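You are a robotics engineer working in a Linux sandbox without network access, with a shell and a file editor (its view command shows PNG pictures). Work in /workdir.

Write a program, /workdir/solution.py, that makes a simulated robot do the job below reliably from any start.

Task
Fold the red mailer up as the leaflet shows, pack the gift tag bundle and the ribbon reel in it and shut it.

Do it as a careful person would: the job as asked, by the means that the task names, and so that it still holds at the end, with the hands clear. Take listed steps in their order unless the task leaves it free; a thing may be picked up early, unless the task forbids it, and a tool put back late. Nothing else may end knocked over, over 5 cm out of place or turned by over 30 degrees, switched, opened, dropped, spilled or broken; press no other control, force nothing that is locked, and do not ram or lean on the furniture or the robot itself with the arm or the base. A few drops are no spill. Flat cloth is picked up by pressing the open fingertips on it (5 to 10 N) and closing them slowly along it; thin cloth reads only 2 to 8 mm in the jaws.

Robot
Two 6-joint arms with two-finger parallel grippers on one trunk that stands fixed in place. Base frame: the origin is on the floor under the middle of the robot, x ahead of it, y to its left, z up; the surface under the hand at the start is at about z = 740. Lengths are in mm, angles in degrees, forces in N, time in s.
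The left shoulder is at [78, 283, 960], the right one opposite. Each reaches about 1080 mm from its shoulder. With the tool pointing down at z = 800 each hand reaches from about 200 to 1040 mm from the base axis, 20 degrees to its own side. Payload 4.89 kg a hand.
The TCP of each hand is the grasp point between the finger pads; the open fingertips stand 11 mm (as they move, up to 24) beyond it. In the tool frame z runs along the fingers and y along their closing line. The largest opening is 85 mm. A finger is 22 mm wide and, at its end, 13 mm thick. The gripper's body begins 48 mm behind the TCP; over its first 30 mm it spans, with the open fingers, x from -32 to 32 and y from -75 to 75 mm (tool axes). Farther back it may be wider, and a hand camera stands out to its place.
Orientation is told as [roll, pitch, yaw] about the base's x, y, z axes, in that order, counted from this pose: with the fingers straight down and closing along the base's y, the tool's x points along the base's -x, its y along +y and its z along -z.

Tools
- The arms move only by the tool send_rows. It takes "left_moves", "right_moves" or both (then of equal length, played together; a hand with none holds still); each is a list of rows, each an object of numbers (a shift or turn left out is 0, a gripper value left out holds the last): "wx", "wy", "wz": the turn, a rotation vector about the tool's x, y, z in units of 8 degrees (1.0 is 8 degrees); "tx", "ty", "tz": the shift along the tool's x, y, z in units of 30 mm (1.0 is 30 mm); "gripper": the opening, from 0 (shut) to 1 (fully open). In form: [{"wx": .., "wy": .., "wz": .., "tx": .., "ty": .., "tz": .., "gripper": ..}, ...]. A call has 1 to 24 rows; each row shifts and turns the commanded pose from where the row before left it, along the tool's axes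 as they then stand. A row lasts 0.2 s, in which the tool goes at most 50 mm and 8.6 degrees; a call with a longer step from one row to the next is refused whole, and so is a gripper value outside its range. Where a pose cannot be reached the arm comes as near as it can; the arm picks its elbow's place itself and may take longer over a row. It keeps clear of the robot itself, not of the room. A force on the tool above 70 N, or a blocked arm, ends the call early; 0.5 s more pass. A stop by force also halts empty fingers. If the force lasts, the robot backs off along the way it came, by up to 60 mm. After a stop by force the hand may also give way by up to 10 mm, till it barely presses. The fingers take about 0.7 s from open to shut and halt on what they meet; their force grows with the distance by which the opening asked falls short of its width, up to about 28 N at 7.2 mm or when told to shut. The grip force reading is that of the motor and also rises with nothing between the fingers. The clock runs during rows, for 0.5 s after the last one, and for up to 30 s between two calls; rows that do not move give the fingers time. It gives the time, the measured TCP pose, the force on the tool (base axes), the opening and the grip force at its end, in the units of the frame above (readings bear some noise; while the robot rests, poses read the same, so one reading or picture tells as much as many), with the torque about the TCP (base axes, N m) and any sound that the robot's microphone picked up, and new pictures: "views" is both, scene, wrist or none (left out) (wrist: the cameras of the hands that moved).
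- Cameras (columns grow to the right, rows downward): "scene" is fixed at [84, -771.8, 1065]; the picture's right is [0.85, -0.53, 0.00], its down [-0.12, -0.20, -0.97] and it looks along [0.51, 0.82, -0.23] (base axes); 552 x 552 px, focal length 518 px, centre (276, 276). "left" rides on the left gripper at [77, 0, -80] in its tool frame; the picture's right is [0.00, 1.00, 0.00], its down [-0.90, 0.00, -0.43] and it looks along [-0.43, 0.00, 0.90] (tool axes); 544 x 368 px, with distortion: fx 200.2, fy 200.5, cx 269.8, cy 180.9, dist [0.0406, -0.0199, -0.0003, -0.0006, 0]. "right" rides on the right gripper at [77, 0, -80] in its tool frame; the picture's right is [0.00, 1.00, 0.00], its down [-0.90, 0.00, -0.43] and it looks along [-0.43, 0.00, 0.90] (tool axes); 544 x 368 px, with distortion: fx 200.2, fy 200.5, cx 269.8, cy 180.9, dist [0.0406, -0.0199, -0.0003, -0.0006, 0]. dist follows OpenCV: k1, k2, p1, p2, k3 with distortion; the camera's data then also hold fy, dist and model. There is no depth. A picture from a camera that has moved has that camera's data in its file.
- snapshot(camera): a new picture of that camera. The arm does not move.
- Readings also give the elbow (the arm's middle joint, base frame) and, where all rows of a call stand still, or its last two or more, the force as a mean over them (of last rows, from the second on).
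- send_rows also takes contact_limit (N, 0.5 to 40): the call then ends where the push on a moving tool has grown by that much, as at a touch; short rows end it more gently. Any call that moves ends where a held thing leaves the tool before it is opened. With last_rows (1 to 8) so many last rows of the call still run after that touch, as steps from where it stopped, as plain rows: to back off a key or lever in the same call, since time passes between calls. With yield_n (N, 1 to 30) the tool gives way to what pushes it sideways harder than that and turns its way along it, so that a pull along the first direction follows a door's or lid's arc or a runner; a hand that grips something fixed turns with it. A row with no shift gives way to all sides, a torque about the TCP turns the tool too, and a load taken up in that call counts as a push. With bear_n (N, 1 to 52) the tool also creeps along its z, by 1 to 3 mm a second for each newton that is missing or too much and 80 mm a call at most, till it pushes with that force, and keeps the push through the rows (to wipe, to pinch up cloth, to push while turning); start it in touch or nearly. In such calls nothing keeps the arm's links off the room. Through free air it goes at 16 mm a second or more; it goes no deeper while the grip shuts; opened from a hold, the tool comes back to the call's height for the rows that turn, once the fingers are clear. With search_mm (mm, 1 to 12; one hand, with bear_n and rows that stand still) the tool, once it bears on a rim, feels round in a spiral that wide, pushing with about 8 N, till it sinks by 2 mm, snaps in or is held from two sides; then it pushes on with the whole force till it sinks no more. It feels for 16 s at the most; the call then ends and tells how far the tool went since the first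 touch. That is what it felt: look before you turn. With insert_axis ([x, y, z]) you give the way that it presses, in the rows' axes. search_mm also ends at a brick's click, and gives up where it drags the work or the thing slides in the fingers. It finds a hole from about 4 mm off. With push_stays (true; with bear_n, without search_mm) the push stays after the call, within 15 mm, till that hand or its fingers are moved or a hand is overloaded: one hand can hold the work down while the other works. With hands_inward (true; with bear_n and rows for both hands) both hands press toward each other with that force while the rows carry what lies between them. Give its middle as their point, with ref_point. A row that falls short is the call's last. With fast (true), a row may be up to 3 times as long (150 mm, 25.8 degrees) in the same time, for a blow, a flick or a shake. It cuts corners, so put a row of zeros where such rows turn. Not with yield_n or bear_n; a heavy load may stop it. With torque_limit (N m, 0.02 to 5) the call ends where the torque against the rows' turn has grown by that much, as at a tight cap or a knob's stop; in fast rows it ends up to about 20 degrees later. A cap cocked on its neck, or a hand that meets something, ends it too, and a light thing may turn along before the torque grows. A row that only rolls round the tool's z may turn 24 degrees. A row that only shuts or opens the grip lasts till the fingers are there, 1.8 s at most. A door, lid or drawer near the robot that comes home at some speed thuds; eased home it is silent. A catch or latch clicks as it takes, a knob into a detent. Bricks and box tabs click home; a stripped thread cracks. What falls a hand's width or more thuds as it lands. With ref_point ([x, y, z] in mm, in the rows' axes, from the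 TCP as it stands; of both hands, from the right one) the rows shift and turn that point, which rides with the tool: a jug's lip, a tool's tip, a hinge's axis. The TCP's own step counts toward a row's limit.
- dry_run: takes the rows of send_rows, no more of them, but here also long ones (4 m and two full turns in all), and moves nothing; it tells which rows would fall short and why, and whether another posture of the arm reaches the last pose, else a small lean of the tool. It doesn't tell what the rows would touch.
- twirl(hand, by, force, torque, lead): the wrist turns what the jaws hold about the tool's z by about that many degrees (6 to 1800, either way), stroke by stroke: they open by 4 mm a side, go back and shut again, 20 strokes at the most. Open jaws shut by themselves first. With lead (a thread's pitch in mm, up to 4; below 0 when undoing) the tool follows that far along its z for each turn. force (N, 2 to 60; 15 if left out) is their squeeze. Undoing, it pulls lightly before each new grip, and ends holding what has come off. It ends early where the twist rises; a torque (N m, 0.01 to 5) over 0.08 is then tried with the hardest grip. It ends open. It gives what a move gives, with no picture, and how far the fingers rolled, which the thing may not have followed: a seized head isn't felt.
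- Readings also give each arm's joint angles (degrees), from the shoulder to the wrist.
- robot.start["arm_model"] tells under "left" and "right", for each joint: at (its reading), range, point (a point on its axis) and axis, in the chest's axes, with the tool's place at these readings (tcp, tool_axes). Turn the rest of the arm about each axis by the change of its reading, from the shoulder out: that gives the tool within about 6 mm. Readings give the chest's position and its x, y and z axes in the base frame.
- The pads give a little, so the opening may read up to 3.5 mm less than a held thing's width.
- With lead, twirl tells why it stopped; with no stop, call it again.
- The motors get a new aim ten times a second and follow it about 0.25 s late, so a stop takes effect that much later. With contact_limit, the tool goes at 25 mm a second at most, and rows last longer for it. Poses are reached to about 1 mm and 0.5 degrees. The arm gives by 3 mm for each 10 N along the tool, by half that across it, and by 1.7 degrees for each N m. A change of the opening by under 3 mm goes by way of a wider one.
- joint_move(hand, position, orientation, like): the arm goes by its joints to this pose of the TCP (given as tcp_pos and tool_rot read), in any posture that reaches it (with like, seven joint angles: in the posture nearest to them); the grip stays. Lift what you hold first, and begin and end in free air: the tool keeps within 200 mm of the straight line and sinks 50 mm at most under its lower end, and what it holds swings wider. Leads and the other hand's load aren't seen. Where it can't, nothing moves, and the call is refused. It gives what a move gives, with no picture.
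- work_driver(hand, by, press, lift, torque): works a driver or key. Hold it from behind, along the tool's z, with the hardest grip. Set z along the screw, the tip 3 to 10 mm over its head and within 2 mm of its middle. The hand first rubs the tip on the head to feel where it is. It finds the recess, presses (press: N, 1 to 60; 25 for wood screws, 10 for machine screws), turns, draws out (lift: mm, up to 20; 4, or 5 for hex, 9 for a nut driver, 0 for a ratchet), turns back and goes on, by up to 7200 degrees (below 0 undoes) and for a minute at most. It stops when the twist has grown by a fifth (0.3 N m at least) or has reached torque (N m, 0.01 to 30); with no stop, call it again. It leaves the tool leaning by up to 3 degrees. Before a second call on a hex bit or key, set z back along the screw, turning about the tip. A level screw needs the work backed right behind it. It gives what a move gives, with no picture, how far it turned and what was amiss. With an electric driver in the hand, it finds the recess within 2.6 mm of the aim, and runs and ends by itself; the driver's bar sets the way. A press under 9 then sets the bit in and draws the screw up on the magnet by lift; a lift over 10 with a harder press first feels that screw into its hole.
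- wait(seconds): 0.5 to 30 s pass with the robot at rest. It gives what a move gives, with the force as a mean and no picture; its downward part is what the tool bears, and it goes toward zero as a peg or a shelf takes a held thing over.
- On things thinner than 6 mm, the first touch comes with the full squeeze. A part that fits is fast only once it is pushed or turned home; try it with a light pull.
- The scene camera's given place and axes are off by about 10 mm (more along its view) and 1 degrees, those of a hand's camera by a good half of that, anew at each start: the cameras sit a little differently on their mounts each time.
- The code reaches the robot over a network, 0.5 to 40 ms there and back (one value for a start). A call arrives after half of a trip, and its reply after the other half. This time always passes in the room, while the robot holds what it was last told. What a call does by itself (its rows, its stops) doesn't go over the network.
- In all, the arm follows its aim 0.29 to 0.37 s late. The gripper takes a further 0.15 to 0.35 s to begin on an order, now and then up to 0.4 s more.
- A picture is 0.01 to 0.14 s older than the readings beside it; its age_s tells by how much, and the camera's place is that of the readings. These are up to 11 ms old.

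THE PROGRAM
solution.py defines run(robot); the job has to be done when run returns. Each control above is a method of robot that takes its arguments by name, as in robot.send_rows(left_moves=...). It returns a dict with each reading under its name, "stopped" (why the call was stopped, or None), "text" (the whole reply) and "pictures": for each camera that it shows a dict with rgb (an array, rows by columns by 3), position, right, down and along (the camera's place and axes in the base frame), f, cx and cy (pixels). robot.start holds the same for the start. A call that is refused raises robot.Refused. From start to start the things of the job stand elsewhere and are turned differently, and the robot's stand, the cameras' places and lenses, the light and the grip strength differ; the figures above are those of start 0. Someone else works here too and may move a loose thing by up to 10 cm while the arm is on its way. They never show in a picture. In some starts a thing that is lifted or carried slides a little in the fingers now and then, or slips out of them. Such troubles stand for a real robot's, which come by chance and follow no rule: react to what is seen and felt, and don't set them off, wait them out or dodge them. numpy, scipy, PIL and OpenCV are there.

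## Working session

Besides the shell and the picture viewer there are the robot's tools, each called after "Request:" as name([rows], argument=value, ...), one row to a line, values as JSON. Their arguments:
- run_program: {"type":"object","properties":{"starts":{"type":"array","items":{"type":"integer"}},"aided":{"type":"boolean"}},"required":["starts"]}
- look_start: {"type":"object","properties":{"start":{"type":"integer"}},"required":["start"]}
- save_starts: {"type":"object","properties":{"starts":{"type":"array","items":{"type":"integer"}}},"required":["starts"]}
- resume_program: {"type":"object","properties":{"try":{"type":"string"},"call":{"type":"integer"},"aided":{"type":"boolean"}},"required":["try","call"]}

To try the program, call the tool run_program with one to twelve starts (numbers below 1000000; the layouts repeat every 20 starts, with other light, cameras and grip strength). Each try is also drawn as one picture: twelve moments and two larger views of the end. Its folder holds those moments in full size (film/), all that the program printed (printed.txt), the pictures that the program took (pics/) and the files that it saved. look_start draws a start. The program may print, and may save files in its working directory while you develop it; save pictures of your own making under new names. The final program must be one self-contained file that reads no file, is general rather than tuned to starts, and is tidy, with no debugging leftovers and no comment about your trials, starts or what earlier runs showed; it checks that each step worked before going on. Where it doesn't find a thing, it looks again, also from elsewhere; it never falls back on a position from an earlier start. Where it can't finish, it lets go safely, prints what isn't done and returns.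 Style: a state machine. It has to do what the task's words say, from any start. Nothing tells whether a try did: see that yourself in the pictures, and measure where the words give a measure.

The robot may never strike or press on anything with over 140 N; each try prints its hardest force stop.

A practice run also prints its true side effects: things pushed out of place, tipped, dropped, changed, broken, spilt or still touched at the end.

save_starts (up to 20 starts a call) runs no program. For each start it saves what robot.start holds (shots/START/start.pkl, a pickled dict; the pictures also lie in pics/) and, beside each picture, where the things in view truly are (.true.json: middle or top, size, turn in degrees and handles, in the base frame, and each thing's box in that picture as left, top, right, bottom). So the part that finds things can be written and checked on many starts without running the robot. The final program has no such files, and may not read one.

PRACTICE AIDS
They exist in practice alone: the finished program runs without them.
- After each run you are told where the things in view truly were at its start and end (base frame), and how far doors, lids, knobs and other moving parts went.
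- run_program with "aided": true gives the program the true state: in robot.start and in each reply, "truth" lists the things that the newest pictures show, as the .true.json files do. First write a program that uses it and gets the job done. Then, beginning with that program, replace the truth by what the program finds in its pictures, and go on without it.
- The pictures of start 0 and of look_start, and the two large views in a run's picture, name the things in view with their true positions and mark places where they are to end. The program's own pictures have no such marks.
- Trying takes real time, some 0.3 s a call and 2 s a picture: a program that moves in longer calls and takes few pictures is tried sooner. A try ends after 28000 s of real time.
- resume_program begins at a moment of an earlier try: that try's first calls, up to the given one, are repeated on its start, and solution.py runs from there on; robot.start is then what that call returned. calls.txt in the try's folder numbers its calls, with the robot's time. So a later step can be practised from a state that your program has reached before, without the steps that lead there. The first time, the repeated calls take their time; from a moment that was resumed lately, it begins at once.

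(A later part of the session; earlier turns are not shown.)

Request:
run_program(starts=[5,105,145,165,85,140,139,130], aided=true)

```text
start 5: the program ran to its end; ended at 869 s after 388 calls; force stops 0; side effects: none; picture: runs/070_start5/film.png
truly, at the start (base frame, mm): red mailer middle [514.0, -97.0, 741.0], turned -88.0 degrees; gift tag bundle middle [454.0, 215.0, 748.0], turned -24.0 degrees; red mailer inside top [518.0, -97.0, 742.0], turned -88.0 degrees; ribbon reel middle [391.0, -356.0, 749.0], turned 78.0 degrees; red mailer left inner wall middle [507.0, 73.0, 741.0], turned to 0.3 degrees (shut 90.0, open 0.0); red mailer left wall top middle [509.0, 43.0, 741.0], turned to 0.2 degrees (shut 90.0, open 0.0); red mailer left outer wall middle [510.0, 12.0, 742.0], turned to -0.7 degrees (shut 90.0, open 0.0); red mailer left back ear middle [588.0, 7.0, 742.0], turned to -0.0 degrees (shut 90.0, open 0.0); red mailer left lid wing middle [669.0, 3.0, 742.0], turned to -0.0 degrees (shut 90.0, open 0.0); red mailer left front ear middle [432.0, 0.0, 742.0], turned to -0.0 degrees (shut 90.0, open 0.0); backing card middle [654.0, -690.0, 796.0], turned -90.0 degrees; mountain card middle [606.0, -690.0, 796.0], turned -90.0 degrees; red mailer back wall middle [594.0, -94.0, 741.0], turned to -0.0 degrees (shut 90.0, open 0.0); snow card middle [558.0, -690.0, 796.0], turned -90.0 degrees; red mailer lid middle [672.0, -90.0, 742.0], turned to 0.6 degrees (shut 90.0, open 0.0); red mailer front wall middle [435.0, -100.0, 741.0], turned to 0.1 degrees (shut 90.0, open 0.0)
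truly, at the end (base frame, mm): red mailer right wall top middle [423.0, -71.0, 798.0], turned to 87.1 degrees (shut 90.0, open 0.0); red mailer left wall top middle [424.0, 87.0, 798.0], turned to 86.5 degrees (shut 90.0, open 0.0); red mailer right lid wing middle [423.0, -63.0, 775.0], turned to 95.0 degrees (shut 90.0, open 0.0); red mailer right outer wall middle [423.0, -73.0, 770.0], turned to 89.5 degrees (shut 90.0, open 0.0); red mailer right inner wall middle [423.0, -68.0, 770.0], turned to 92.2 degrees (shut 90.0, open 0.0); red mailer right front ear middle [392.0, -71.0, 769.0], turned to 89.4 degrees (shut 90.0, open 0.0); red mailer lid middle [423.0, 8.0, 796.0], turned to 91.0 degrees (shut 90.0, open 0.0); red mailer left lid wing middle [423.0, 79.0, 775.0], turned to 94.4 degrees (shut 90.0, open 0.0); red mailer left outer wall middle [424.0, 89.0, 770.0], turned to 89.5 degrees (shut 90.0, open 0.0); red mailer left inner wall middle [424.0, 84.0, 771.0], turned to 92.8 degrees (shut 90.0, open 0.0); red mailer left front ear middle [393.0, 87.0, 769.0], turned to 89.8 degrees (shut 90.0, open 0.0); red mailer tuck flap middle [374.0, 8.0, 768.0], turned to 88.5 degrees (shut 90.0, open 0.0); red mailer front wall middle [370.0, 8.0, 769.0], turned to 85.7 degrees (shut 90.0, open 0.0); red mailer back wall middle [474.0, 8.0, 770.0], turned to 91.3 degrees (shut 90.0, open 0.0)
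truly, parts that move: red mailer left inner wall turns from 90 (shut) to 0 (open) degrees: 0.3 at the start, 0.1 to 155.8 on the way, 92.8 at the end; red mailer left wall top turns from 90 (shut) to 0 (open) degrees: 0.2 at the start, -1 to 88.2 on the way, 86.5 at the end; red mailer left outer wall turns from 90 (shut) to 0 (open) degrees: -0.7 at the start, -0.7 to 90.5 on the way, 89.5 at the end; red mailer left back ear turns from 90 (shut) to 0 (open) degrees: -0 at the start, -14.5 to 148.7 on the way, 89.5 at the end; red mailer left lid wing turns from 90 (shut) to 0 (open) degrees: -0 at the start, -0 to 160.5 on the way, 94.4 at the end; red mailer left front ear turns from 90 (shut) to 0 (open) degrees: -0 at the start, -14 to 158.6 on the way, 89.8 at the end; red mailer back wall turns from 90 (shut) to 0 (open) degrees: -0 at the start, -0.1 to 107.2 on the way, 91.3 at the end; red mailer lid turns from 90 (shut) to 0 (open) degrees: 0.6 at the start, -30.5 to 91 on the way, 91 at the end
The mailer is packed and shut.

start 105: the program ran to its end; ended at 879 s after 393 calls; force stops 0; side effects: none; picture: runs/070_start105/film.png
truly, at the start (base frame, mm): red mailer middle [516.0, -96.0, 741.0], turned -88.0 degrees; gift tag bundle middle [454.0, 215.0, 748.0], turned -24.0 degrees; red mailer inside top [520.0, -96.0, 742.0], turned -88.0 degrees; ribbon reel middle [391.0, -355.0, 749.0], turned 78.0 degrees; red mailer right inner wall middle [523.0, -267.0, 741.0], turned to 0.0 degrees (shut 90.0, open 0.0); red mailer right wall top middle [521.0, -236.0, 741.0], turned to 0.0 degrees (shut 90.0, open 0.0); red mailer left inner wall middle [509.0, 74.0, 741.0], turned to 0.3 degrees (shut 90.0, open 0.0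); red mailer left wall top middle [510.0, 44.0, 741.0], turned to 0.2 degrees (shut 90.0, open 0.0); red mailer right back ear middle [598.0, -194.0, 741.0], turned to 0.4 degrees (shut 90.0, open 0.0); red mailer left back ear middle [589.0, 7.0, 742.0], turned to -0.0 degrees (shut 90.0, open 0.0); red mailer left outer wall middle [511.0, 13.0, 741.0], turned to -0.6 degrees (shut 90.0, open 0.0); red mailer right outer wall middle [520.0, -206.0, 741.0], turned to 0.3 degrees (shut 90.0, open 0.0); red mailer right lid wing middle [678.0, -183.0, 742.0], turned to -0.0 degrees (shut 90.0, open 0.0); backing card middle [654.0, -690.0, 796.0], turned -90.0 degrees; mountain card middle [606.0, -690.0, 796.0], turned -90.0 degrees; snow card middle [558.0, -690.0, 796.0], turned -90.0 degrees
truly, at the end (base frame, mm): red mailer right wall top middle [438.0, -82.0, 798.0], turned to 86.5 degrees (shut 90.0, open 0.0); red mailer left wall top middle [431.0, 75.0, 798.0], turned to 87.3 degrees (shut 90.0, open 0.0); red mailer right lid wing middle [437.0, -75.0, 776.0], turned to 92.7 degrees (shut 90.0, open 0.0); red mailer right outer wall middle [438.0, -85.0, 770.0], turned to 89.5 degrees (shut 90.0, open 0.0); red mailer right inner wall middle [438.0, -80.0, 771.0], turned to 92.8 degrees (shut 90.0, open 0.0); red mailer lid middle [434.0, -4.0, 797.0], turned to 90.1 degrees (shut 90.0, open 0.0); red mailer left lid wing middle [431.0, 66.0, 776.0], turned to 96.4 degrees (shut 90.0, open 0.0); red mailer left outer wall middle [431.0, 77.0, 770.0], turned to 89.5 degrees (shut 90.0, open 0.0); red mailer left inner wall middle [431.0, 72.0, 770.0], turned to 91.9 degrees (shut 90.0, open 0.0); red mailer back wall middle [485.0, -2.0, 770.0], turned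 to 91.3 degrees (shut 90.0, open 0.0); red mailer tuck flap middle [385.0, -6.0, 770.0], turned to 89.4 degrees (shut 90.0, open 0.0); red mailer front wall middle [382.0, -6.0, 769.0], turned to 85.8 degrees (shut 90.0, open 0.0); red mailer left front ear middle [400.0, 73.0, 769.0], turned to 89.5 degrees (shut 90.0, open 0.0); mailer leaflet middle [854.0, -113.0, 873.0], turned -75.0 degrees
truly, parts that move: red mailer right inner wall turns from 90 (shut) to 0 (open) degrees: 0 at the start, 0 to 155.8 on the way, 92.8 at the end; red mailer right wall top turns from 90 (shut) to 0 (open) degrees: 0 at the start, 0 to 89 on the way, 86.5 at the end; red mailer left inner wall turns from 90 (shut) to 0 (open) degrees: 0.3 at the start, 0 to 155.9 on the way, 91.9 at the end; red mailer left wall top turns from 90 (shut) to 0 (open) degrees: 0.2 at the start, -1.1 to 89 on the way, 87.3 at the end; red mailer right back ear turns from 90 (shut) to 0 (open) degrees: 0.4 at the start, -13.3 to 151.2 on the way, 89.5 at the end; red mailer left back ear turns from 90 (shut) to 0 (open) degrees: -0 at the start, -13.3 to 152.6 on the way, 89.5 at the end; red mailer left outer wall turns from 90 (shut) to 0 (open) degrees: -0.6 at the start, -0.8 to 90.4 on the way, 89.5 at the end; red mailer right outer wall turns from 90 (shut) to 0 (open) degrees: 0.3 at the start, -0.1 to 90.4 on the way, 89.5 at the end
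The mailer is packed and shut.

start 145: the program ran to its end; ended at 905 s after 388 calls; force stops 0; side effects: none; picture: runs/070_start145/film.png
truly, at the start (base frame, mm): red mailer middle [516.0, -96.0, 741.0], turned -88.0 degrees; gift tag bundle middle [454.0, 215.0, 748.0], turned -24.0 degrees; red mailer inside top [520.0, -96.0, 742.0], turned -88.0 degrees; ribbon reel middle [391.0, -355.0, 749.0], turned 78.0 degrees; red mailer left inner wall middle [509.0, 74.0, 741.0], turned to 0.3 degrees (shut 90.0, open 0.0); red mailer left wall top middle [510.0, 44.0, 741.0], turned to 0.2 degrees (shut 90.0, open 0.0); red mailer left outer wall middle [511.0, 13.0, 741.0], turned to -0.6 degrees (shut 90.0, open 0.0); red mailer left back ear middle [589.0, 7.0, 742.0], turned to -0.0 degrees (shut 90.0, open 0.0); red mailer right lid wing middle [678.0, -183.0, 742.0], turned to -0.0 degrees (shut 90.0, open 0.0); red mailer right inner wall middle [523.0, -267.0, 741.0], turned to 0.0 degrees (shut 90.0, open 0.0); red mailer right back ear middle [598.0, -194.0, 741.0], turned to 0.4 degrees (shut 90.0, open 0.0); mailer leaflet middle [849.0, -128.0, 873.0], turned -82.0 degrees; red mailer left front ear middle [434.0, 1.0, 742.0], turned to -0.0 degrees (shut 90.0, open 0.0); red mailer right wall top middle [521.0, -236.0, 741.0], turned to 0.0 degrees (shut 90.0, open 0.0); red mailer left lid wing middle [671.0, 4.0, 742.0], turned to -0.0 degrees (shut 90.0, open 0.0); red mailer right outer wall middle [520.0, -206.0, 741.0], turned to 0.3 degrees (shut 90.0, open 0.0)
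truly, at the end (base frame, mm): red mailer middle [434.0, 3.0, 741.0], turned -89.0 degrees; red mailer right wall top middle [436.0, -76.0, 798.0], turned to 85.0 degrees (shut 90.0, open 0.0); red mailer left wall top middle [432.0, 82.0, 798.0], turned to 86.3 degrees (shut 90.0, open 0.0); red mailer right lid wing middle [435.0, -68.0, 775.0], turned to 94.3 degrees (shut 90.0, open 0.0); red mailer right outer wall middle [436.0, -78.0, 770.0], turned to 89.5 degrees (shut 90.0, open 0.0); red mailer right inner wall middle [436.0, -73.0, 771.0], turned to 94.2 degrees (shut 90.0, open 0.0); red mailer lid middle [434.0, 3.0, 796.0], turned to 91.0 degrees (shut 90.0, open 0.0); red mailer left lid wing middle [432.0, 74.0, 775.0], turned to 94.6 degrees (shut 90.0, open 0.0); red mailer left outer wall middle [432.0, 84.0, 770.0], turned to 89.5 degrees (shut 90.0, open 0.0); red mailer left inner wall middle [432.0, 79.0, 771.0], turned to 92.9 degrees (shut 90.0, open 0.0); red mailer back wall middle [484.0, 4.0, 770.0], turned to 91.3 degrees (shut 90.0, open 0.0); red mailer left front ear middle [401.0, 81.0, 769.0], turned to 89.5 degrees (shut 90.0, open 0.0); red mailer tuck flap middle [384.0, 2.0, 769.0], turned to 88.5 degrees (shut 90.0, open 0.0); red mailer front wall middle [381.0, 2.0, 769.0], turned to 85.9 degrees (shut 90.0, open 0.0); mailer leaflet middle [855.0, -116.0, 873.0], turned -76.0 degrees
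truly, parts that move: red mailer left inner wall turns from 90 (shut) to 0 (open) degrees: 0.3 at the start, 0 to 156 on the way, 92.9 at the end; red mailer left wall top turns from 90 (shut) to 0 (open) degrees: 0.2 at the start, -1.1 to 88.1 on the way, 86.3 at the end; red mailer left outer wall turns from 90 (shut) to 0 (open) degrees: -0.6 at the start, -0.8 to 90.5 on the way, 89.5 at the end; red mailer left back ear turns from 90 (shut) to 0 (open) degrees: -0 at the start, -13.3 to 146.6 on the way, 89.5 at the end; red mailer right lid wing turns from 90 (shut) to 0 (open) degrees: -0 at the start, -0 to 160.2 on the way, 94.3 at the end; red mailer right inner wall turns from 90 (shut) to 0 (open) degrees: 0 at the start, 0 to 155.9 on the way, 94.2 at the end; red mailer right back ear turns from 90 (shut) to 0 (open) degrees: 0.4 at the start, -13.3 to 150.7 on the way, 89.5 at the end; red mailer left front ear turns from 90 (shut) to 0 (open) degrees: -0 at the start, -12.8 to 159.1 on the way, 89.5 at the end
The mailer is packed and shut.

start 165: the program ran to its end; ended at 960 s after 413 calls; force stops 0; side effects: none; picture: runs/070_start165/film.png
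truly, at the start (base frame, mm): red mailer middle [514.0, -97.0, 741.0], turned -88.0 degrees; gift tag bundle middle [454.0, 215.0, 748.0], turned -24.0 degrees; red mailer inside top [518.0, -97.0, 742.0], turned -88.0 degrees; ribbon reel middle [391.0, -355.0, 749.0], turned 78.0 degrees; red mailer left inner wall middle [507.0, 73.0, 741.0], turned to 0.3 degrees (shut 90.0, open 0.0); red mailer left wall top middle [508.0, 43.0, 741.0], turned to 0.2 degrees (shut 90.0, open 0.0); red mailer left outer wall middle [510.0, 13.0, 742.0], turned to -0.7 degrees (shut 90.0, open 0.0); red mailer left back ear middle [588.0, 7.0, 742.0], turned to -0.0 degrees (shut 90.0, open 0.0); red mailer right inner wall middle [521.0, -267.0, 741.0], turned to 0.0 degrees (shut 90.0, open 0.0); red mailer left front ear middle [432.0, 0.0, 742.0], turned to -0.0 degrees (shut 90.0, open 0.0); red mailer left lid wing middle [669.0, 3.0, 742.0], turned to -0.0 degrees (shut 90.0, open 0.0); red mailer right wall top middle [520.0, -237.0, 741.0], turned to 0.0 degrees (shut 90.0, open 0.0); red mailer right outer wall middle [519.0, -206.0, 741.0], turned to 0.3 degrees (shut 90.0, open 0.0); red mailer right front ear middle [441.0, -201.0, 741.0], turned to 0.4 degrees (shut 90.0, open 0.0); red mailer back wall middle [594.0, -93.0, 741.0], turned to -0.0 degrees (shut 90.0, open 0.0); red mailer right back ear middle [596.0, -194.0, 741.0], turned to 0.4 degrees (shut 90.0, open 0.0)
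truly, at the end (base frame, mm): red mailer right wall top middle [426.0, -69.0, 798.0], turned to 86.6 degrees (shut 90.0, open 0.0); red mailer left wall top middle [432.0, 88.0, 798.0], turned to 86.4 degrees (shut 90.0, open 0.0); red mailer right lid wing middle [427.0, -62.0, 775.0], turned to 93.8 degrees (shut 90.0, open 0.0); red mailer right outer wall middle [426.0, -72.0, 770.0], turned to 89.5 degrees (shut 90.0, open 0.0); red mailer right inner wall middle [426.0, -67.0, 771.0], turned to 92.7 degrees (shut 90.0, open 0.0); red mailer lid middle [430.0, 9.0, 796.0], turned to 92.5 degrees (shut 90.0, open 0.0); red mailer left lid wing middle [433.0, 81.0, 775.0], turned to 92.0 degrees (shut 90.0, open 0.0); red mailer left outer wall middle [432.0, 90.0, 770.0], turned to 89.5 degrees (shut 90.0, open 0.0); red mailer left inner wall middle [432.0, 85.0, 771.0], turned to 92.9 degrees (shut 90.0, open 0.0); red mailer left front ear middle [401.0, 89.0, 769.0], turned to 89.5 degrees (shut 90.0, open 0.0); red mailer back wall middle [480.0, 7.0, 770.0], turned to 89.8 degrees (shut 90.0, open 0.0); red mailer tuck flap middle [380.0, 11.0, 768.0], turned to 86.8 degrees (shut 90.0, open 0.0); red mailer front wall middle [376.0, 11.0, 769.0], turned to 85.8 degrees (shut 90.0, open 0.0); mailer leaflet middle [854.0, -116.0, 873.0], turned -75.0 degrees
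truly, parts that move: red mailer left inner wall turns from 90 (shut) to 0 (open) degrees: 0.3 at the start, -0 to 155.8 on the way, 92.9 at the end; red mailer left wall top turns from 90 (shut) to 0 (open) degrees: 0.2 at the start, -1 to 88.2 on the way, 86.4 at the end; red mailer left outer wall turns from 90 (shut) to 0 (open) degrees: -0.7 at the start, -0.7 to 90.5 on the way, 89.5 at the end; red mailer left back ear turns from 90 (shut) to 0 (open) degrees: -0 at the start, -12.7 to 149.7 on the way, 89.4 at the end; red mailer right inner wall turns from 90 (shut) to 0 (open) degrees: 0 at the start, 0 to 155.8 on the way, 92.7 at the end; red mailer left front ear turns from 90 (shut) to 0 (open) degrees: -0 at the start, -15.7 to 154.7 on the way, 89.5 at the end; red mailer left lid wing turns from 90 (shut) to 0 (open) degrees: -0 at the start, -0.1 to 156.5 on the way, 92 at the end; red mailer right wall top turns from 90 (shut) to 0 (open) degrees: 0 at the start, 0 to 89.2 on the way, 86.6 at the end
The mailer is packed and shut.

start 85: the program ran to its end; ended at 896 s after 397 calls; force stops 0; side effects: none; picture: runs/070_start85/film.png
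truly, at the start (base frame, mm): red mailer middle [515.0, -97.0, 741.0], turned -88.0 degrees; gift tag bundle middle [454.0, 215.0, 748.0], turned -24.0 degrees; red mailer inside top [519.0, -96.0, 742.0], turned -88.0 degrees; ribbon reel middle [391.0, -355.0, 749.0], turned 78.0 degrees; red mailer left inner wall middle [508.0, 74.0, 741.0], turned to 0.3 degrees (shut 90.0, open 0.0); red mailer left wall top middle [509.0, 44.0, 741.0], turned to 0.2 degrees (shut 90.0, open 0.0); red mailer left outer wall middle [510.0, 13.0, 742.0], turned to -0.7 degrees (shut 90.0, open 0.0); red mailer left back ear middle [588.0, 7.0, 742.0], turned to -0.0 degrees (shut 90.0, open 0.0); red mailer left lid wing middle [670.0, 4.0, 742.0], turned to -0.0 degrees (shut 90.0, open 0.0); red mailer left front ear middle [433.0, 1.0, 742.0], turned to -0.0 degrees (shut 90.0, open 0.0); red mailer right inner wall middle [522.0, -267.0, 741.0], turned to 0.0 degrees (shut 90.0, open 0.0); red mailer right back ear middle [597.0, -194.0, 741.0], turned to 0.4 degrees (shut 90.0, open 0.0); red mailer right wall top middle [521.0, -237.0, 741.0], turned to 0.0 degrees (shut 90.0, open 0.0); red mailer right lid wing middle [678.0, -184.0, 741.0], turned to -0.0 degrees (shut 90.0, open 0.0); red mailer back wall middle [594.0, -93.0, 741.0], turned to -0.0 degrees (shut 90.0, open 0.0); red mailer right outer wall middle [519.0, -206.0, 741.0], turned to 0.3 degrees (shut 90.0, open 0.0)
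truly, at the end (base frame, mm): red mailer right wall top middle [435.0, -73.0, 798.0], turned to 86.1 degrees (shut 90.0, open 0.0); red mailer left wall top middle [430.0, 84.0, 798.0], turned to 86.4 degrees (shut 90.0, open 0.0); red mailer right lid wing middle [434.0, -65.0, 775.0], turned to 94.5 degrees (shut 90.0, open 0.0); red mailer right outer wall middle [435.0, -75.0, 770.0], turned to 89.5 degrees (shut 90.0, open 0.0); red mailer right inner wall middle [435.0, -70.0, 771.0], turned to 93.2 degrees (shut 90.0, open 0.0); red mailer right front ear middle [404.0, -74.0, 769.0], turned to 89.4 degrees (shut 90.0, open 0.0); red mailer lid middle [432.0, 6.0, 796.0], turned to 91.0 degrees (shut 90.0, open 0.0); red mailer left lid wing middle [430.0, 76.0, 775.0], turned to 94.4 degrees (shut 90.0, open 0.0); red mailer left outer wall middle [430.0, 87.0, 770.0], turned to 89.5 degrees (shut 90.0, open 0.0); red mailer left inner wall middle [430.0, 81.0, 771.0], turned to 92.9 degrees (shut 90.0, open 0.0); red mailer back wall middle [483.0, 7.0, 770.0], turned to 91.3 degrees (shut 90.0, open 0.0); red mailer left front ear middle [399.0, 83.0, 769.0], turned to 89.5 degrees (shut 90.0, open 0.0); red mailer tuck flap middle [383.0, 4.0, 769.0], turned to 88.5 degrees (shut 90.0, open 0.0); red mailer front wall middle [379.0, 4.0, 769.0], turned to 85.6 degrees (shut 90.0, open 0.0); mailer leaflet middle [852.0, -113.0, 873.0], turned -75.0 degrees
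truly, parts that move: red mailer left inner wall turns from 90 (shut) to 0 (open) degrees: 0.3 at the start, -0 to 155.9 on the way, 92.9 at the end; red mailer left wall top turns from 90 (shut) to 0 (open) degrees: 0.2 at the start, -1.1 to 88.1 on the way, 86.4 at the end; red mailer left outer wall turns from 90 (shut) to 0 (open) degrees: -0.7 at the start, -0.8 to 90.5 on the way, 89.5 at the end; red mailer left back ear turns from 90 (shut) to 0 (open) degrees: -0 at the start, -13.1 to 153.7 on the way, 89.5 at the end; red mailer left lid wing turns from 90 (shut) to 0 (open) degrees: -0 at the start, -0 to 160.3 on the way, 94.4 at the end; red mailer left front ear turns from 90 (shut) to 0 (open) degrees: -0 at the start, -18.5 to 157.7 on the way, 89.5 at the end; red mailer right inner wall turns from 90 (shut) to 0 (open) degrees: 0 at the start, 0 to 156 on the way, 93.2 at the end; red mailer right back ear turns from 90 (shut) to 0 (open) degrees: 0.4 at the start, -13.1 to 147.4 on the way, 89.5 at the end
The mailer is packed and shut.

start 140: the program ran to its end; ended at 944 s after 400 calls; force stops 0; side effects: none; picture: runs/070_start140/film.png
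truly, at the start (base frame, mm): red mailer middle [680.0, 227.0, 742.0], turned -99.0 degrees; gift tag bundle middle [520.0, 401.0, 748.0], turned 109.0 degrees; red mailer inside top [684.0, 227.0, 743.0], turned -99.0 degrees; ribbon reel middle [642.0, -355.0, 749.0], turned 62.0 degrees; red mailer left front ear middle [618.0, 338.0, 742.0], turned to -0.0 degrees (shut 90.0, open 0.0); red mailer left wall top middle [701.0, 366.0, 742.0], turned to -0.0 degrees (shut 90.0, open 0.0); red mailer left inner wall middle [706.0, 396.0, 742.0], turned to -0.0 degrees (shut 90.0, open 0.0); red mailer left outer wall middle [697.0, 335.0, 742.0], turned to -0.0 degrees (shut 90.0, open 0.0); red mailer front wall middle [602.0, 239.0, 741.0], turned to 0.0 degrees (shut 90.0, open 0.0); red mailer left back ear middle [772.0, 315.0, 743.0], turned to 0.0 degrees (shut 90.0, open 0.0); red mailer right inner wall middle [654.0, 59.0, 742.0], turned to -0.0 degrees (shut 90.0, open 0.0); red mailer right front ear middle [588.0, 140.0, 741.0], turned to 0.1 degrees (shut 90.0, open 0.0); red mailer back wall middle [759.0, 215.0, 742.0], turned to 0.1 degrees (shut 90.0, open 0.0); red mailer right wall top middle [659.0, 89.0, 742.0], turned to -0.0 degrees (shut 90.0, open 0.0); red mailer right outer wall middle [663.0, 119.0, 742.0], turned to -0.0 degrees (shut 90.0, open 0.0); red mailer left lid wing middle [851.0, 296.0, 743.0], turned to -0.0 degrees (shut 90.0, open 0.0)
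truly, at the end (base frame, mm): red mailer right wall top middle [578.0, -75.0, 798.0], turned to 86.0 degrees (shut 90.0, open 0.0); red mailer left wall top middle [580.0, 83.0, 798.0], turned to 86.3 degrees (shut 90.0, open 0.0); red mailer right lid wing middle [578.0, -68.0, 775.0], turned to 90.8 degrees (shut 90.0, open 0.0); red mailer right outer wall middle [578.0, -77.0, 770.0], turned to 89.5 degrees (shut 90.0, open 0.0); red mailer right inner wall middle [578.0, -72.0, 771.0], turned to 93.3 degrees (shut 90.0, open 0.0); red mailer lid middle [579.0, 4.0, 796.0], turned to 91.0 degrees (shut 90.0, open 0.0); red mailer left lid wing middle [580.0, 76.0, 775.0], turned to 92.0 degrees (shut 90.0, open 0.0); red mailer left outer wall middle [580.0, 85.0, 770.0], turned to 89.5 degrees (shut 90.0, open 0.0); red mailer left inner wall middle [580.0, 80.0, 771.0], turned to 92.9 degrees (shut 90.0, open 0.0); red mailer left front ear middle [549.0, 83.0, 769.0], turned to 89.7 degrees (shut 90.0, open 0.0); red mailer back wall middle [630.0, 4.0, 770.0], turned to 91.3 degrees (shut 90.0, open 0.0); red mailer tuck flap middle [530.0, 5.0, 768.0], turned to 88.5 degrees (shut 90.0, open 0.0); red mailer front wall middle [526.0, 5.0, 769.0], turned to 85.8 degrees (shut 90.0, open 0.0); mailer leaflet middle [985.0, 41.0, 873.0], turned -100.0 degrees
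truly, parts that move: red mailer left front ear turns from 90 (shut) to 0 (open) degrees: -0 at the start, -11.8 to 154.9 on the way, 89.7 at the end; red mailer left wall top turns from 90 (shut) to 0 (open) degrees: -0 at the start, -1.1 to 88 on the way, 86.3 at the end; red mailer left inner wall turns from 90 (shut) to 0 (open) degrees: -0 at the start, -0 to 155.8 on the way, 92.9 at the end; red mailer left outer wall turns from 90 (shut) to 0 (open) degrees: -0 at the start, -0.2 to 90.5 on the way, 89.5 at the end; red mailer front wall turns from 90 (shut) to 0 (open) degrees: 0 at the start, 0 to 146.7 on the way, 85.8 at the end; red mailer left back ear turns from 90 (shut) to 0 (open) degrees: 0 at the start, -22.4 to 154.8 on the way, 89.5 at the end; red mailer right inner wall turns from 90 (shut) to 0 (open) degrees: -0 at the start, -0 to 155.9 on the way, 93.3 at the end; red mailer right front ear turns from 90 (shut) to 0 (open) degrees: 0.1 at the start, -11.8 to 165.7 on the way, 89.4 at the end
The mailer is packed and shut.

start 139: the program ran to its end; ended at 833 s after 358 calls; force stops 0; side effects: none; picture: runs/070_start139/film.png
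truly, at the start (base frame, mm): red mailer middle [547.0, 45.0, 741.0], turned 152.0 degrees; gift tag bundle middle [497.0, 334.0, 748.0], turned -139.0 degrees; red mailer inside top [545.0, 41.0, 742.0], turned 152.0 degrees; ribbon reel middle [624.0, -136.0, 749.0], turned -169.0 degrees; red mailer left lid wing middle [555.0, -140.0, 741.0], turned to 0.0 degrees (shut 90.0, open 0.0); red mailer left back ear middle [600.0, -71.0, 741.0], turned to 0.0 degrees (shut 90.0, open 0.0); red mailer lid middle [473.0, -95.0, 741.0], turned to -0.0 degrees (shut 90.0, open 0.0); red mailer left inner wall middle [698.0, -35.0, 741.0], turned to -0.0 degrees (shut 90.0, open 0.0); red mailer right front ear middle [495.0, 161.0, 741.0], turned to -0.0 degrees (shut 90.0, open 0.0); red mailer left wall top middle [671.0, -21.0, 741.0], turned to -0.0 degrees (shut 90.0, open 0.0); red mailer left outer wall middle [644.0, -7.0, 741.0], turned to -0.0 degrees (shut 90.0, open 0.0); red mailer tuck flap middle [438.0, -161.0, 741.0], turned to -0.0 degrees (shut 90.0, open 0.0); red mailer back wall middle [510.0, -26.0, 741.0], turned to -0.0 degrees (shut 90.0, open 0.0); red mailer front wall middle [584.0, 115.0, 741.0], turned to 0.0 degrees (shut 90.0, open 0.0); red mailer left front ear middle [673.0, 66.0, 741.0], turned to -0.0 degrees (shut 90.0, open 0.0); mailer leaflet middle [894.0, -2.0, 873.0], turned -98.0 degrees
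truly, at the end (base frame, mm): red mailer right wall top middle [478.0, -74.0, 798.0], turned to 86.1 degrees (shut 90.0, open 0.0); red mailer left wall top middle [476.0, 84.0, 798.0], turned to 85.8 degrees (shut 90.0, open 0.0); red mailer right lid wing middle [478.0, -66.0, 775.0], turned to 94.9 degrees (shut 90.0, open 0.0); red mailer right outer wall middle [478.0, -76.0, 770.0], turned to 89.5 degrees (shut 90.0, open 0.0); red mailer right inner wall middle [478.0, -71.0, 771.0], turned to 93.2 degrees (shut 90.0, open 0.0); red mailer lid middle [477.0, 5.0, 796.0], turned to 91.0 degrees (shut 90.0, open 0.0); red mailer left lid wing middle [476.0, 75.0, 775.0], turned to 95.5 degrees (shut 90.0, open 0.0); red mailer left outer wall middle [476.0, 86.0, 770.0], turned to 89.5 degrees (shut 90.0, open 0.0); red mailer left inner wall middle [476.0, 81.0, 771.0], turned to 93.4 degrees (shut 90.0, open 0.0); red mailer left front ear middle [445.0, 83.0, 769.0], turned to 89.5 degrees (shut 90.0, open 0.0); red mailer back wall middle [527.0, 5.0, 770.0], turned to 91.3 degrees (shut 90.0, open 0.0); red mailer tuck flap middle [428.0, 4.0, 768.0], turned to 88.5 degrees (shut 90.0, open 0.0); red mailer front wall middle [424.0, 4.0, 769.0], turned to 86.0 degrees (shut 90.0, open 0.0); mailer leaflet middle [894.0, -2.0, 873.0], turned -98.0 degrees
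truly, parts that move: red mailer left lid wing turns from 90 (shut) to 0 (open) degrees: 0 at the start, 0 to 162.3 on the way, 95.5 at the end; red mailer left back ear turns from 90 (shut) to 0 (open) degrees: 0 at the start, -18.9 to 152.9 on the way, 89.5 at the end; red mailer lid turns from 90 (shut) to 0 (open) degrees: -0 at the start, -28.5 to 91 on the way, 91 at the end; red mailer left inner wall turns from 90 (shut) to 0 (open) degrees: -0 at the start, -0 to 155.9 on the way, 93.4 at the end; red mailer right front ear turns from 90 (shut) to 0 (open) degrees: -0 at the start, -14.7 to 161.2 on the way, 89.4 at the end; red mailer left wall top turns from 90 (shut) to 0 (open) degrees: -0 at the start, -1.1 to 87.8 on the way, 85.8 at the end; red mailer left outer wall turns from 90 (shut) to 0 (open) degrees: -0 at the start, -0.1 to 90.5 on the way, 89.5 at the end; red mailer tuck flap turns from 90 (shut) to 0 (open) degrees: -0 at the start, -0 to 98.6 on the way, 88.5 at the end
The mailer is packed and shut.

start 130: the program ran to its end; ended at 848 s after 357 calls; force stops 0; side effects: none; picture: runs/070_start130/film.png
truly, at the start (base frame, mm): red mailer middle [511.0, -78.0, 741.0], turned -152.0 degrees; gift tag bundle middle [577.0, 169.0, 748.0], turned -123.0 degrees; red mailer inside top [513.0, -82.0, 742.0], turned -152.0 degrees; ribbon reel middle [383.0, -291.0, 749.0], turned 25.0 degrees; red mailer left front ear middle [563.0, 38.0, 741.0], turned to -0.0 degrees (shut 90.0, open 0.0); red mailer tuck flap middle [622.0, -284.0, 741.0], turned to -0.0 degrees (shut 90.0, open 0.0); red mailer right lid wing middle [505.0, -263.0, 741.0], turned to 0.0 degrees (shut 90.0, open 0.0); red mailer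 front wall middle [474.0, -9.0, 741.0], turned to 0.0 degrees (shut 90.0, open 0.0); red mailer left outer wall middle [608.0, -26.0, 741.0], turned to -0.0 degrees (shut 90.0, open 0.0); red mailer left wall top middle [635.0, -12.0, 741.0], turned to -0.0 degrees (shut 90.0, open 0.0); red mailer left inner wall middle [661.0, 2.0, 741.0], turned to -0.0 degrees (shut 90.0, open 0.0); red mailer lid middle [586.0, -217.0, 741.0], turned to -0.0 degrees (shut 90.0, open 0.0); red mailer right back ear middle [460.0, -195.0, 741.0], turned to 0.0 degrees (shut 90.0, open 0.0); red mailer left back ear middle [637.0, -99.0, 741.0], turned to 0.0 degrees (shut 90.0, open 0.0); red mailer right front ear middle [386.0, -58.0, 741.0], turned to -0.0 degrees (shut 90.0, open 0.0); red mailer left lid wing middle [669.0, -174.0, 741.0], turned to 0.0 degrees (shut 90.0, open 0.0)
truly, at the end (base frame, mm): red mailer right wall top middle [439.0, -73.0, 798.0], turned to 87.1 degrees (shut 90.0, open 0.0); red mailer left wall top middle [428.0, 84.0, 798.0], turned to 88.3 degrees (shut 90.0, open 0.0); red mailer right lid wing middle [438.0, -66.0, 775.0], turned to 93.6 degrees (shut 90.0, open 0.0); red mailer right outer wall middle [439.0, -76.0, 770.0], turned to 89.5 degrees (shut 90.0, open 0.0); red mailer right inner wall middle [439.0, -70.0, 770.0], turned to 92.1 degrees (shut 90.0, open 0.0); red mailer lid middle [433.0, 5.0, 796.0], turned to 91.0 degrees (shut 90.0, open 0.0); red mailer left lid wing middle [428.0, 76.0, 775.0], turned to 93.3 degrees (shut 90.0, open 0.0); red mailer left outer wall middle [428.0, 86.0, 770.0], turned to 89.5 degrees (shut 90.0, open 0.0); red mailer left inner wall middle [428.0, 81.0, 770.0], turned to 90.9 degrees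 (shut 90.0, open 0.0); red mailer back wall middle [484.0, 9.0, 770.0], turned to 91.3 degrees (shut 90.0, open 0.0); red mailer tuck flap middle [384.0, 2.0, 769.0], turned to 88.5 degrees (shut 90.0, open 0.0); red mailer front wall middle [380.0, 2.0, 769.0], turned to 85.8 degrees (shut 90.0, open 0.0); red mailer left front ear middle [397.0, 82.0, 769.0], turned to 89.6 degrees (shut 90.0, open 0.0); mailer leaflet middle [863.0, -81.0, 873.0], turned -88.0 degrees
truly, parts that move: red mailer left front ear turns from 90 (shut) to 0 (open) degrees: -0 at the start, -12.9 to 157.8 on the way, 89.6 at the end; red mailer tuck flap turns from 90 (shut) to 0 (open) degrees: -0 at the start, -0 to 99.5 on the way, 88.5 at the end; red mailer right lid wing turns from 90 (shut) to 0 (open) degrees: 0 at the start, 0 to 159.3 on the way, 93.6 at the end; red mailer front wall turns from 90 (shut) to 0 (open) degrees: 0 at the start, 0 to 146.6 on the way, 85.8 at the end; red mailer left outer wall turns from 90 (shut) to 0 (open) degrees: -0 at the start, -0.6 to 90.7 on the way, 89.5 at the end; red mailer left wall top turns from 90 (shut) to 0 (open) degrees: -0 at the start, -1.1 to 90.7 on the way, 88.3 at the end; red mailer left inner wall turns from 90 (shut) to 0 (open) degrees: -0 at the start, -0 to 155.7 on the way, 90.9 at the end; red mailer lid turns from 90 (shut) to 0 (open) degrees: -0 at the start, -29.1 to 91 on the way, 91 at the end
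The mailer is packed and shut.
```

```bash
cd /workdir && cp -r src my/src_070 && ./S2 070; ls; wc -l src/*
```

```text
--- runs/070_start105 #393 879s repeats: 
!! The mailer is packed and shut.
TRUE RI=93 RT=86 LI=92 LT=87 RBE=90 LBE=90 LO=90 RO=90 RW=93 back=92 RFE=89 front=86 LFE=90 lid=90 flap=89 LW=96
--- runs/070_start130 #357 848s repeats: 
!! The mailer is packed and shut.
TRUE LFE=90 flap=88 RW=94 front=86 LO=90 LT=88 LI=91 lid=91 RBE=90 LBE=90 RFE=89 LW=93 back=91 RO=90 RT=87 RI=92
--- runs/070_start139 #358 833s repeats: 
!! The mailer is packed and shut.
TRUE LW=96 LBE=90 lid=91 LI=93 RFE=89 LT=86 LO=90 flap=88 back=91 front=86 LFE=90 RO=90 RT=86 RI=93 RW=95 RBE=90
--- runs/070_start140 #400 944s repeats: 
!! The mailer is packed and shut.
TRUE LFE=90 LT=86 LI=93 LO=90 front=86 LBE=90 RI=93 RFE=89 back=91 RT=86 RO=90 LW=92 RBE=90 RW=91 lid=91 flap=88
--- runs/070_start145 #388 905s repeats: 
!! The mailer is packed and shut.
TRUE LI=93 LT=86 LO=90 LBE=90 RW=94 RI=94 RBE=90 LFE=90 RT=85 LW=95 RO=90 back=91 front=86 RFE=89 lid=91 flap=88
--- runs/070_start165 #413 960s repeats: press_lid,
!! The mailer is packed and shut.
TRUE LI=93 LT=86 LO=90 LBE=89 RI=93 LFE=90 LW=92 RT=87 RO=90 RFE=89 back=90 RBE=89 front=86 RW=94 lid=92 flap=87
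--- runs/070_start5 #388 869s repeats: 
!! The mailer is packed and shut.
TRUE LI=93 LT=86 LO=90 LBE=90 LW=94 LFE=90 back=91 lid=91 front=85 RO=90 RFE=89 RT=87 RI=92 RBE=90 RW=95 flap=88
--- runs/070_start85 #397 896s repeats: 
!! The mailer is packed and shut.
TRUE LI=93 LT=86 LO=90 LBE=90 LW=94 LFE=90 RI=93 RBE=90 RT=86 RW=94 back=91 RO=90 front=85 RFE=89 lid=91 flap=88
L
S
S2
b.py
my
pics
runs
shots
solution.py
src
start0
  133 src/a_geom.py
  386 src/b_vision.py
  177 src/c_rig.py
  915 src/d_job.py
 1611 total
```

```bash
cd /workdir && cat src/a_geom.py src/c_rig.py
```

```text
"""Folds the red mailer, packs the ribbon reel and the gift tag bundle in it, and shuts it.

A model of the card blank is fitted to the hand cameras' pictures, which gives the mailer's pose and the angle of each
crease. From these, `Job.next_state` picks the next step. A step that goes wrong leads to the state "recover", which
lets go and looks again. Lengths are in mm, angles in degrees and forces in N.
"""
import re
from collections import Counter, namedtuple
from functools import partial

import cv2
import numpy as np
from scipy.ndimage import map_coordinates
from scipy.spatial.transform import Rotation

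HANDS = ("left", "right")
SIDE = {"left": -1, "right": 1}
OTHER = {"left": "right", "right": "left"}
TABLE_Z = 740.0
FACING = -90  # the mailer's yaw with its front wall toward the robot


class Trouble(Exception):
    """A step did not work."""


def vec(*values):
    return np.array(values, float)


def sin(degrees):
    return np.sin(np.radians(degrees))


def cos(degrees):
    return np.cos(np.radians(degrees))


def wrap(degrees):
    return (degrees + 180) % 360 - 180


def turn(axis, degrees):
    axis = np.eye(3)["xyz".index(axis)] if isinstance(axis, str) else vec(*axis)
    return cv2.Rodrigues(axis / np.linalg.norm(axis) * np.radians(degrees))[0]


# ------------------------------------------------------------------------------------------------ the mailer
# Mailer frame: origin on the table under the middle of the base, X to the right, Y toward the lid, Z up.
CARD = 1.6
WALL_Y, LID_Y, FLAP_Y = 50.9, 108.3, 207.8
SIDE_X, TOP_X, INNER_X, EDGE_X = 80.9, 137.9, 142.7, 198.3
EAR_X, WING_X, WING_EDGE_X = 78.5, 72.5, 121.4


def panel_table():
    """name -> (parent, point on the crease, crease axis, outline in the flat blank)"""
    def symmetric(half):
        return half + [(-x, y) for x, y in reversed(half) if x]

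    ear = [(EAR_X, 52.7), (120.8, 52.7), (125.4, 57.7), (125.4, 90.6), (100.5, 105), (EAR_X, 106.6)]
    wing = [(WING_X, 110.5), (81, 112), (89, 115.3), (97, 121), (105, 129), (113.5, 140), (WING_EDGE_X, 152.4),
            (WING_EDGE_X, 185.8), (WING_X, 203.3)]
    front = [(0, -97.5), (7.4, -100.6), (10.5, -108.2), (EAR_X, -108.2), (EAR_X, -WALL_Y)]
    flap = [(68.3, FLAP_Y), (68.3, 237.3), (66.2, 247.3), (57.5, 256.5), (46.8, 259.2)]
    table = {
        "base": (None, None, None, symmetric([(SIDE_X, -WALL_Y), (SIDE_X, WALL_Y)])),
        "front": ("base", (0, -WALL_Y), (-1, 0), symmetric(front)),
        "back": ("base", (0, WALL_Y), (1, 0), symmetric([(EAR_X, WALL_Y), (EAR_X, LID_Y)])),
        "lid": ("back", (0, LID_Y), (1, 0), symmetric([(WING_X, LID_Y), (WING_X, FLAP_Y)])),
        "flap": ("lid", (0, FLAP_Y), (1, 0), symmetric(flap)),
    }
    for hand, s in SIDE.items():
        for name, parent, outline in (
                ("front ear", "front", [(x, -y) for x, y in ear]),
                ("back ear", "back", ear),
                ("outer", "base", [(SIDE_X, -52.2), (TOP_X, -52.2), (TOP_X, 52.2), (SIDE_X, 52.2)]),
                ("top", f"{hand} outer", [(TOP_X, -48.8), (INNER_X, -48.8), (INNER_X, 48.8), (TOP_X, 48.8)]),
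                ("inner", f"{hand} top", [(INNER_X, -48.7), (EDGE_X, -45.8), (EDGE_X, 45.8), (INNER_X, 48.7)]),
                ("wing", "lid", wing)):
            table[f"{hand} {name}"] = (parent, (s * outline[0][0], 0), (0, -s), [(s * x, y) for x, y in outline])
    return table


PANELS = panel_table()


class Mailer:
    """Where the mailer is (x, y, z, yaw) and how far each of its creases is folded, in degrees."""

    def __init__(self, x, y, z, yaw):
        self.state = {"x": x, "y": y, "z": z, "yaw": yaw, **{name: 0.0 for name in PANELS if name != "base"}}

    def __getitem__(self, key):
        return self.state[key]

    def but(self, changes):
        other = Mailer(0, 0, 0, 0)
        other.state = {**self.state, **changes}
        return other

    @property
    def origin(self):
        return vec(self["x"], self["y"], self["z"])

    @property
    def axes(self):
        return turn("z", self["yaw"])

    def to_world(self, points):
        return np.asarray(points, float) @ self.axes.T + self.origin

    def to_local(self, points):
        return (np.asarray(points, float) - self.origin) @ self.axes

    def frames(self):
        """name -> (R, t), which take a point of the flat blank to where it now is in the base frame."""
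        frames = {"base": (self.axes, self.origin)}
        for name, (parent, point, axis, _) in PANELS.items():
            if parent:
                R, t = frames[parent]
                fold, pivot = turn((*axis, 0), self[name]), vec(*point, CARD / 2)
                frames[name] = (R @ fold, t + R @ (pivot - fold @ pivot))
        return frames

    def outlines(self):
        return {name: np.array([(x, y, CARD / 2) for x, y in PANELS[name][3]]) @ R.T + t
                for name, (R, t) in self.frames().items()}


def bench(x, y):
    """A frame on the table with the axes of a mailer that faces the robot."""
    return Mailer(x, y, TABLE_Z, FACING)


# ------------------------------------------------------------------------------------------------ moving
Pose = namedtuple("Pose", "position axes opening")
DOWN = np.diag([-1.0, 1, -1])
WIDEST = 85.0
GIVE = vec(0.15, 0.15, 0.3)  # mm for each newton, along the tool's axes
PAD_X, PAD_Y = 11.0, 6.5  # half the width of a pad, and its thickness


def tip_length(opening):
    """How far the fingertips stand beyond the TCP."""
    return float(np.interp(opening, [0, 20, 42.5, 60, 75, 85], [24.3, 24.3, 22.5, 19.3, 15, 11]))


def hand_pose(frame, point, camera=-90, lean=0, toward=0, opening=0, offset=(0, 0)):
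    """The pose with the fingertips at `point` of `frame`.

    The hand's camera stands out along the heading `camera`; then the hand leans by `lean` to the heading `toward`.
    `offset` (tool x, y) picks a point of the tips' plane other than its middle."""
    axes = frame.axes @ turn((-sin(toward), cos(toward), 0), lean) @ turn("z", camera + 180) @ DOWN
    return Pose(frame.to_world(point) - axes @ vec(*offset, tip_length(opening)), axes, opening)


def clasp(mailer, panel, point, origin, camera, opening=0):
    """The pose with the fingers astride `panel` and, once shut, their tips at its `point`.

    They come from the heading `origin`, and the camera is to the left (1) or right (-1) of that heading.
    Point and heading are those of the flat blank."""
    R, t = mailer.frames()[panel]
    x, z = camera * vec(-sin(origin), cos(origin), 0), -vec(cos(origin), sin(origin), 0)
    axes = R @ np.array([x, np.cross(z, x), z]).T
    return Pose(R @ vec(*point, CARD / 2) + t - axes[:, 2] * tip_length(0), axes, opening)


def backed(pose, distance, opening=None):
    return shifted(pose, -distance * pose.axes[:, 2], opening)


def shifted(pose, shift, opening=None):
    return Pose(pose.position + shift, pose.axes, pose.opening if opening is None else opening)


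def raised(pose, height, opening=None):
    return shifted(pose, vec(0, 0, height), opening)


def tip_of(pose):
    return pose.position + pose.axes[:, 2] * tip_length(pose.opening)


class Arms:
    """Both arms. Turns paths of poses into the rows that the robot takes, and keeps track of what was ordered."""

    def __init__(self, robot):
        self.robot, self.reading = robot, robot.start
        self.aim, self.sounds = {}, ""
        self.pressing = {}  # hand -> the force with which it keeps pressing down
        self.laden = None  # the hand that carries an item
        for hand in HANDS:
            self.aim[hand] = self.pose(hand)._replace(opening=min(WIDEST, max(0.0, self.opening(hand))))

    def opening(self, hand):
        return self.reading[f"{hand}_opening"]

    def force(self, hand):
        return vec(*self.reading.get(f"{hand}_mean force", self.reading[f"{hand}_force"]))

    def pose(self, hand):
        axes = Rotation.from_euler("xyz", self.reading[f"{hand}_tool_rot"], degrees=True).as_matrix() @ DOWN
        return Pose(vec(*self.reading[f"{hand}_tcp_pos"]), axes, self.opening(hand))

    def tip(self, hand):
        return tip_of(self.pose(hand))

    def sync(self, hand):
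        """Takes the order that the hand follows from where it is and how far its load bends it."""
        position, axes, _ = self.pose(hand)
        force = self.force(hand)
        if np.linalg.norm(force) > 3:
            position = position - axes @ (GIVE * (force @ axes))
        self.aim[hand] = Pose(position, axes, self.aim[hand].opening)

    def plan(self, paths, step, spin):
        """The hands' poses row by row, beginning with their present ones."""
        paths = {hand: [path] if isinstance(path, Pose) else list(path) for hand, path in paths.items()}
        poses = {hand: [self.aim[hand]] for hand in paths}
        for i in range(max(map(len, paths.values()))):
            legs = {hand: (poses[hand][-1], path[min(i, len(path) - 1)]) for hand, path in paths.items()}
            turns = {hand: Rotation.from_matrix(a.axes.T @ b.axes).as_rotvec() for hand, (a, b) in legs.items()}
            count = max(max(np.linalg.norm(b.position - a.position) / step,
                            np.degrees(np.linalg.norm(turns[hand])) / spin, 1) for hand, (a, b) in legs.items())
            for share in np.linspace(0, 1, int(np.ceil(count - 1e-6)) + 1)[1:]:
                for hand, (a, b) in legs.items():
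                    poses[hand].append(Pose(a.position + share * (b.position - a.position),
                                            a.axes @ cv2.Rodrigues(share * turns[hand])[0], b.opening))
        return poses

    def move(self, paths, step=45, spin=8, hold=0, **options):
        """Leads each hand of `paths` (hand -> poses) through its poses; returns why it was stopped, if it was."""
        poses = {hand: path + path[-1:] * hold for hand, path in self.plan(paths, step, spin).items()}
        total = len(next(iter(poses.values()))) - 1
        for first in range(0, total, 24):
            parts = {hand: path[first:first + 25] for hand, path in poses.items()}
            rows = {f"{hand}_moves": list(map(self.row, part, part[1:])) for hand, part in parts.items()}
            self.reading = self.robot.send_rows(**rows, **options)
            stopped = self.reading["stopped"] or "".join(re.findall(r".*out of reach.*", self.reading["text"]))
            self.sounds += " ".join(re.findall(r"heard: .*", self.reading["text"]))
            row = re.search(r"row (\d+)", stopped or "")
            done = min(first + (int(row[1]) if row else 24), total)
            for hand, path in poses.items():
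                self.aim[hand] = path[done]
                if stopped or "bear_n" in options:
                    self.sync(hand)
            if stopped and "left the tool" in stopped and not self.laden:
                for hand in self.pressing.keys() - poses.keys():
                    self.press_again(hand)
                return self.move({hand: path[done:] for hand, path in poses.items()}, step, spin, **options)
            if stopped:
                return stopped
        return None

    @staticmethod
    def row(a, b):
        shift = (b.position - a.position) @ a.axes / 30
        spin = Rotation.from_matrix(a.axes.T @ b.axes).as_rotvec(degrees=True) / 8
        row = {key: round(float(value), 6) for key, value in zip(("tx", "ty", "tz", "wx", "wy", "wz"), (*shift, *spin))}
        if b.opening != a.opening:
            row["gripper"] = float(np.clip(b.opening / WIDEST, 0, 1))
        return row

    def go(self, paths, **options):
        """A move that nothing should stop."""
        stopped = self.move(paths, **options)
        if stopped:
            raise Trouble(f"the arm was stopped: {stopped}")

    def settle(self, hand):
        """Makes up for what the hand's measured pose lacks of the ordered one."""
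        goal = self.aim[hand]
        self.sync(hand)
        self.go({hand: goal}, hold=2)

    def feel(self, hand, shift, limit=2.5, step=1.2):
        """Creeps by `shift` and tells whether the hand touched something on the way."""
        return bool(self.move({hand: shifted(self.aim[hand], shift)}, step=step, contact_limit=limit))

    def press(self, hand, force):
        """Presses straight down with `force` and keeps doing so."""
        axis = [float(a) for a in vec(0, 0, -1) @ self.aim[hand].axes]
        self.pressing[hand] = force
        self.go({hand: self.aim[hand]}, hold=5, bear_n=force, push_stays=True, insert_axis=axis)

    def press_again(self, hand):
        """Takes up a push that has lapsed."""
        height = self.tip(hand)[2]
        self.press(hand, self.pressing[hand])
        if self.tip(hand)[2] < height - 15:
            raise Trouble("the fingers have slipped off what they held down")

    def ease_off(self, hand):
        """Ends the push of `press`."""
        if self.pressing.pop(hand, None):
            self.sync(hand)
            self.move({hand: raised(self.pose(hand), 12, self.aim[hand].opening)}, step=8, hold=2)
            self.sync(hand)

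    def grip(self, hand, opening):
        """Opens or shuts the fingers; a hand that is bent off its pose by what it holds does not count as stopped."""
        if self.move({hand: self.aim[hand]._replace(opening=opening)}) and self.reading["stopped"]:
            raise Trouble(f"the fingers were stopped: {self.reading['stopped']}")

    def wait(self, seconds):
        self.reading = self.robot.wait(seconds=seconds)

    def picture(self, hand):
        return self.robot.snapshot(camera=hand)["pictures"][hand]
```

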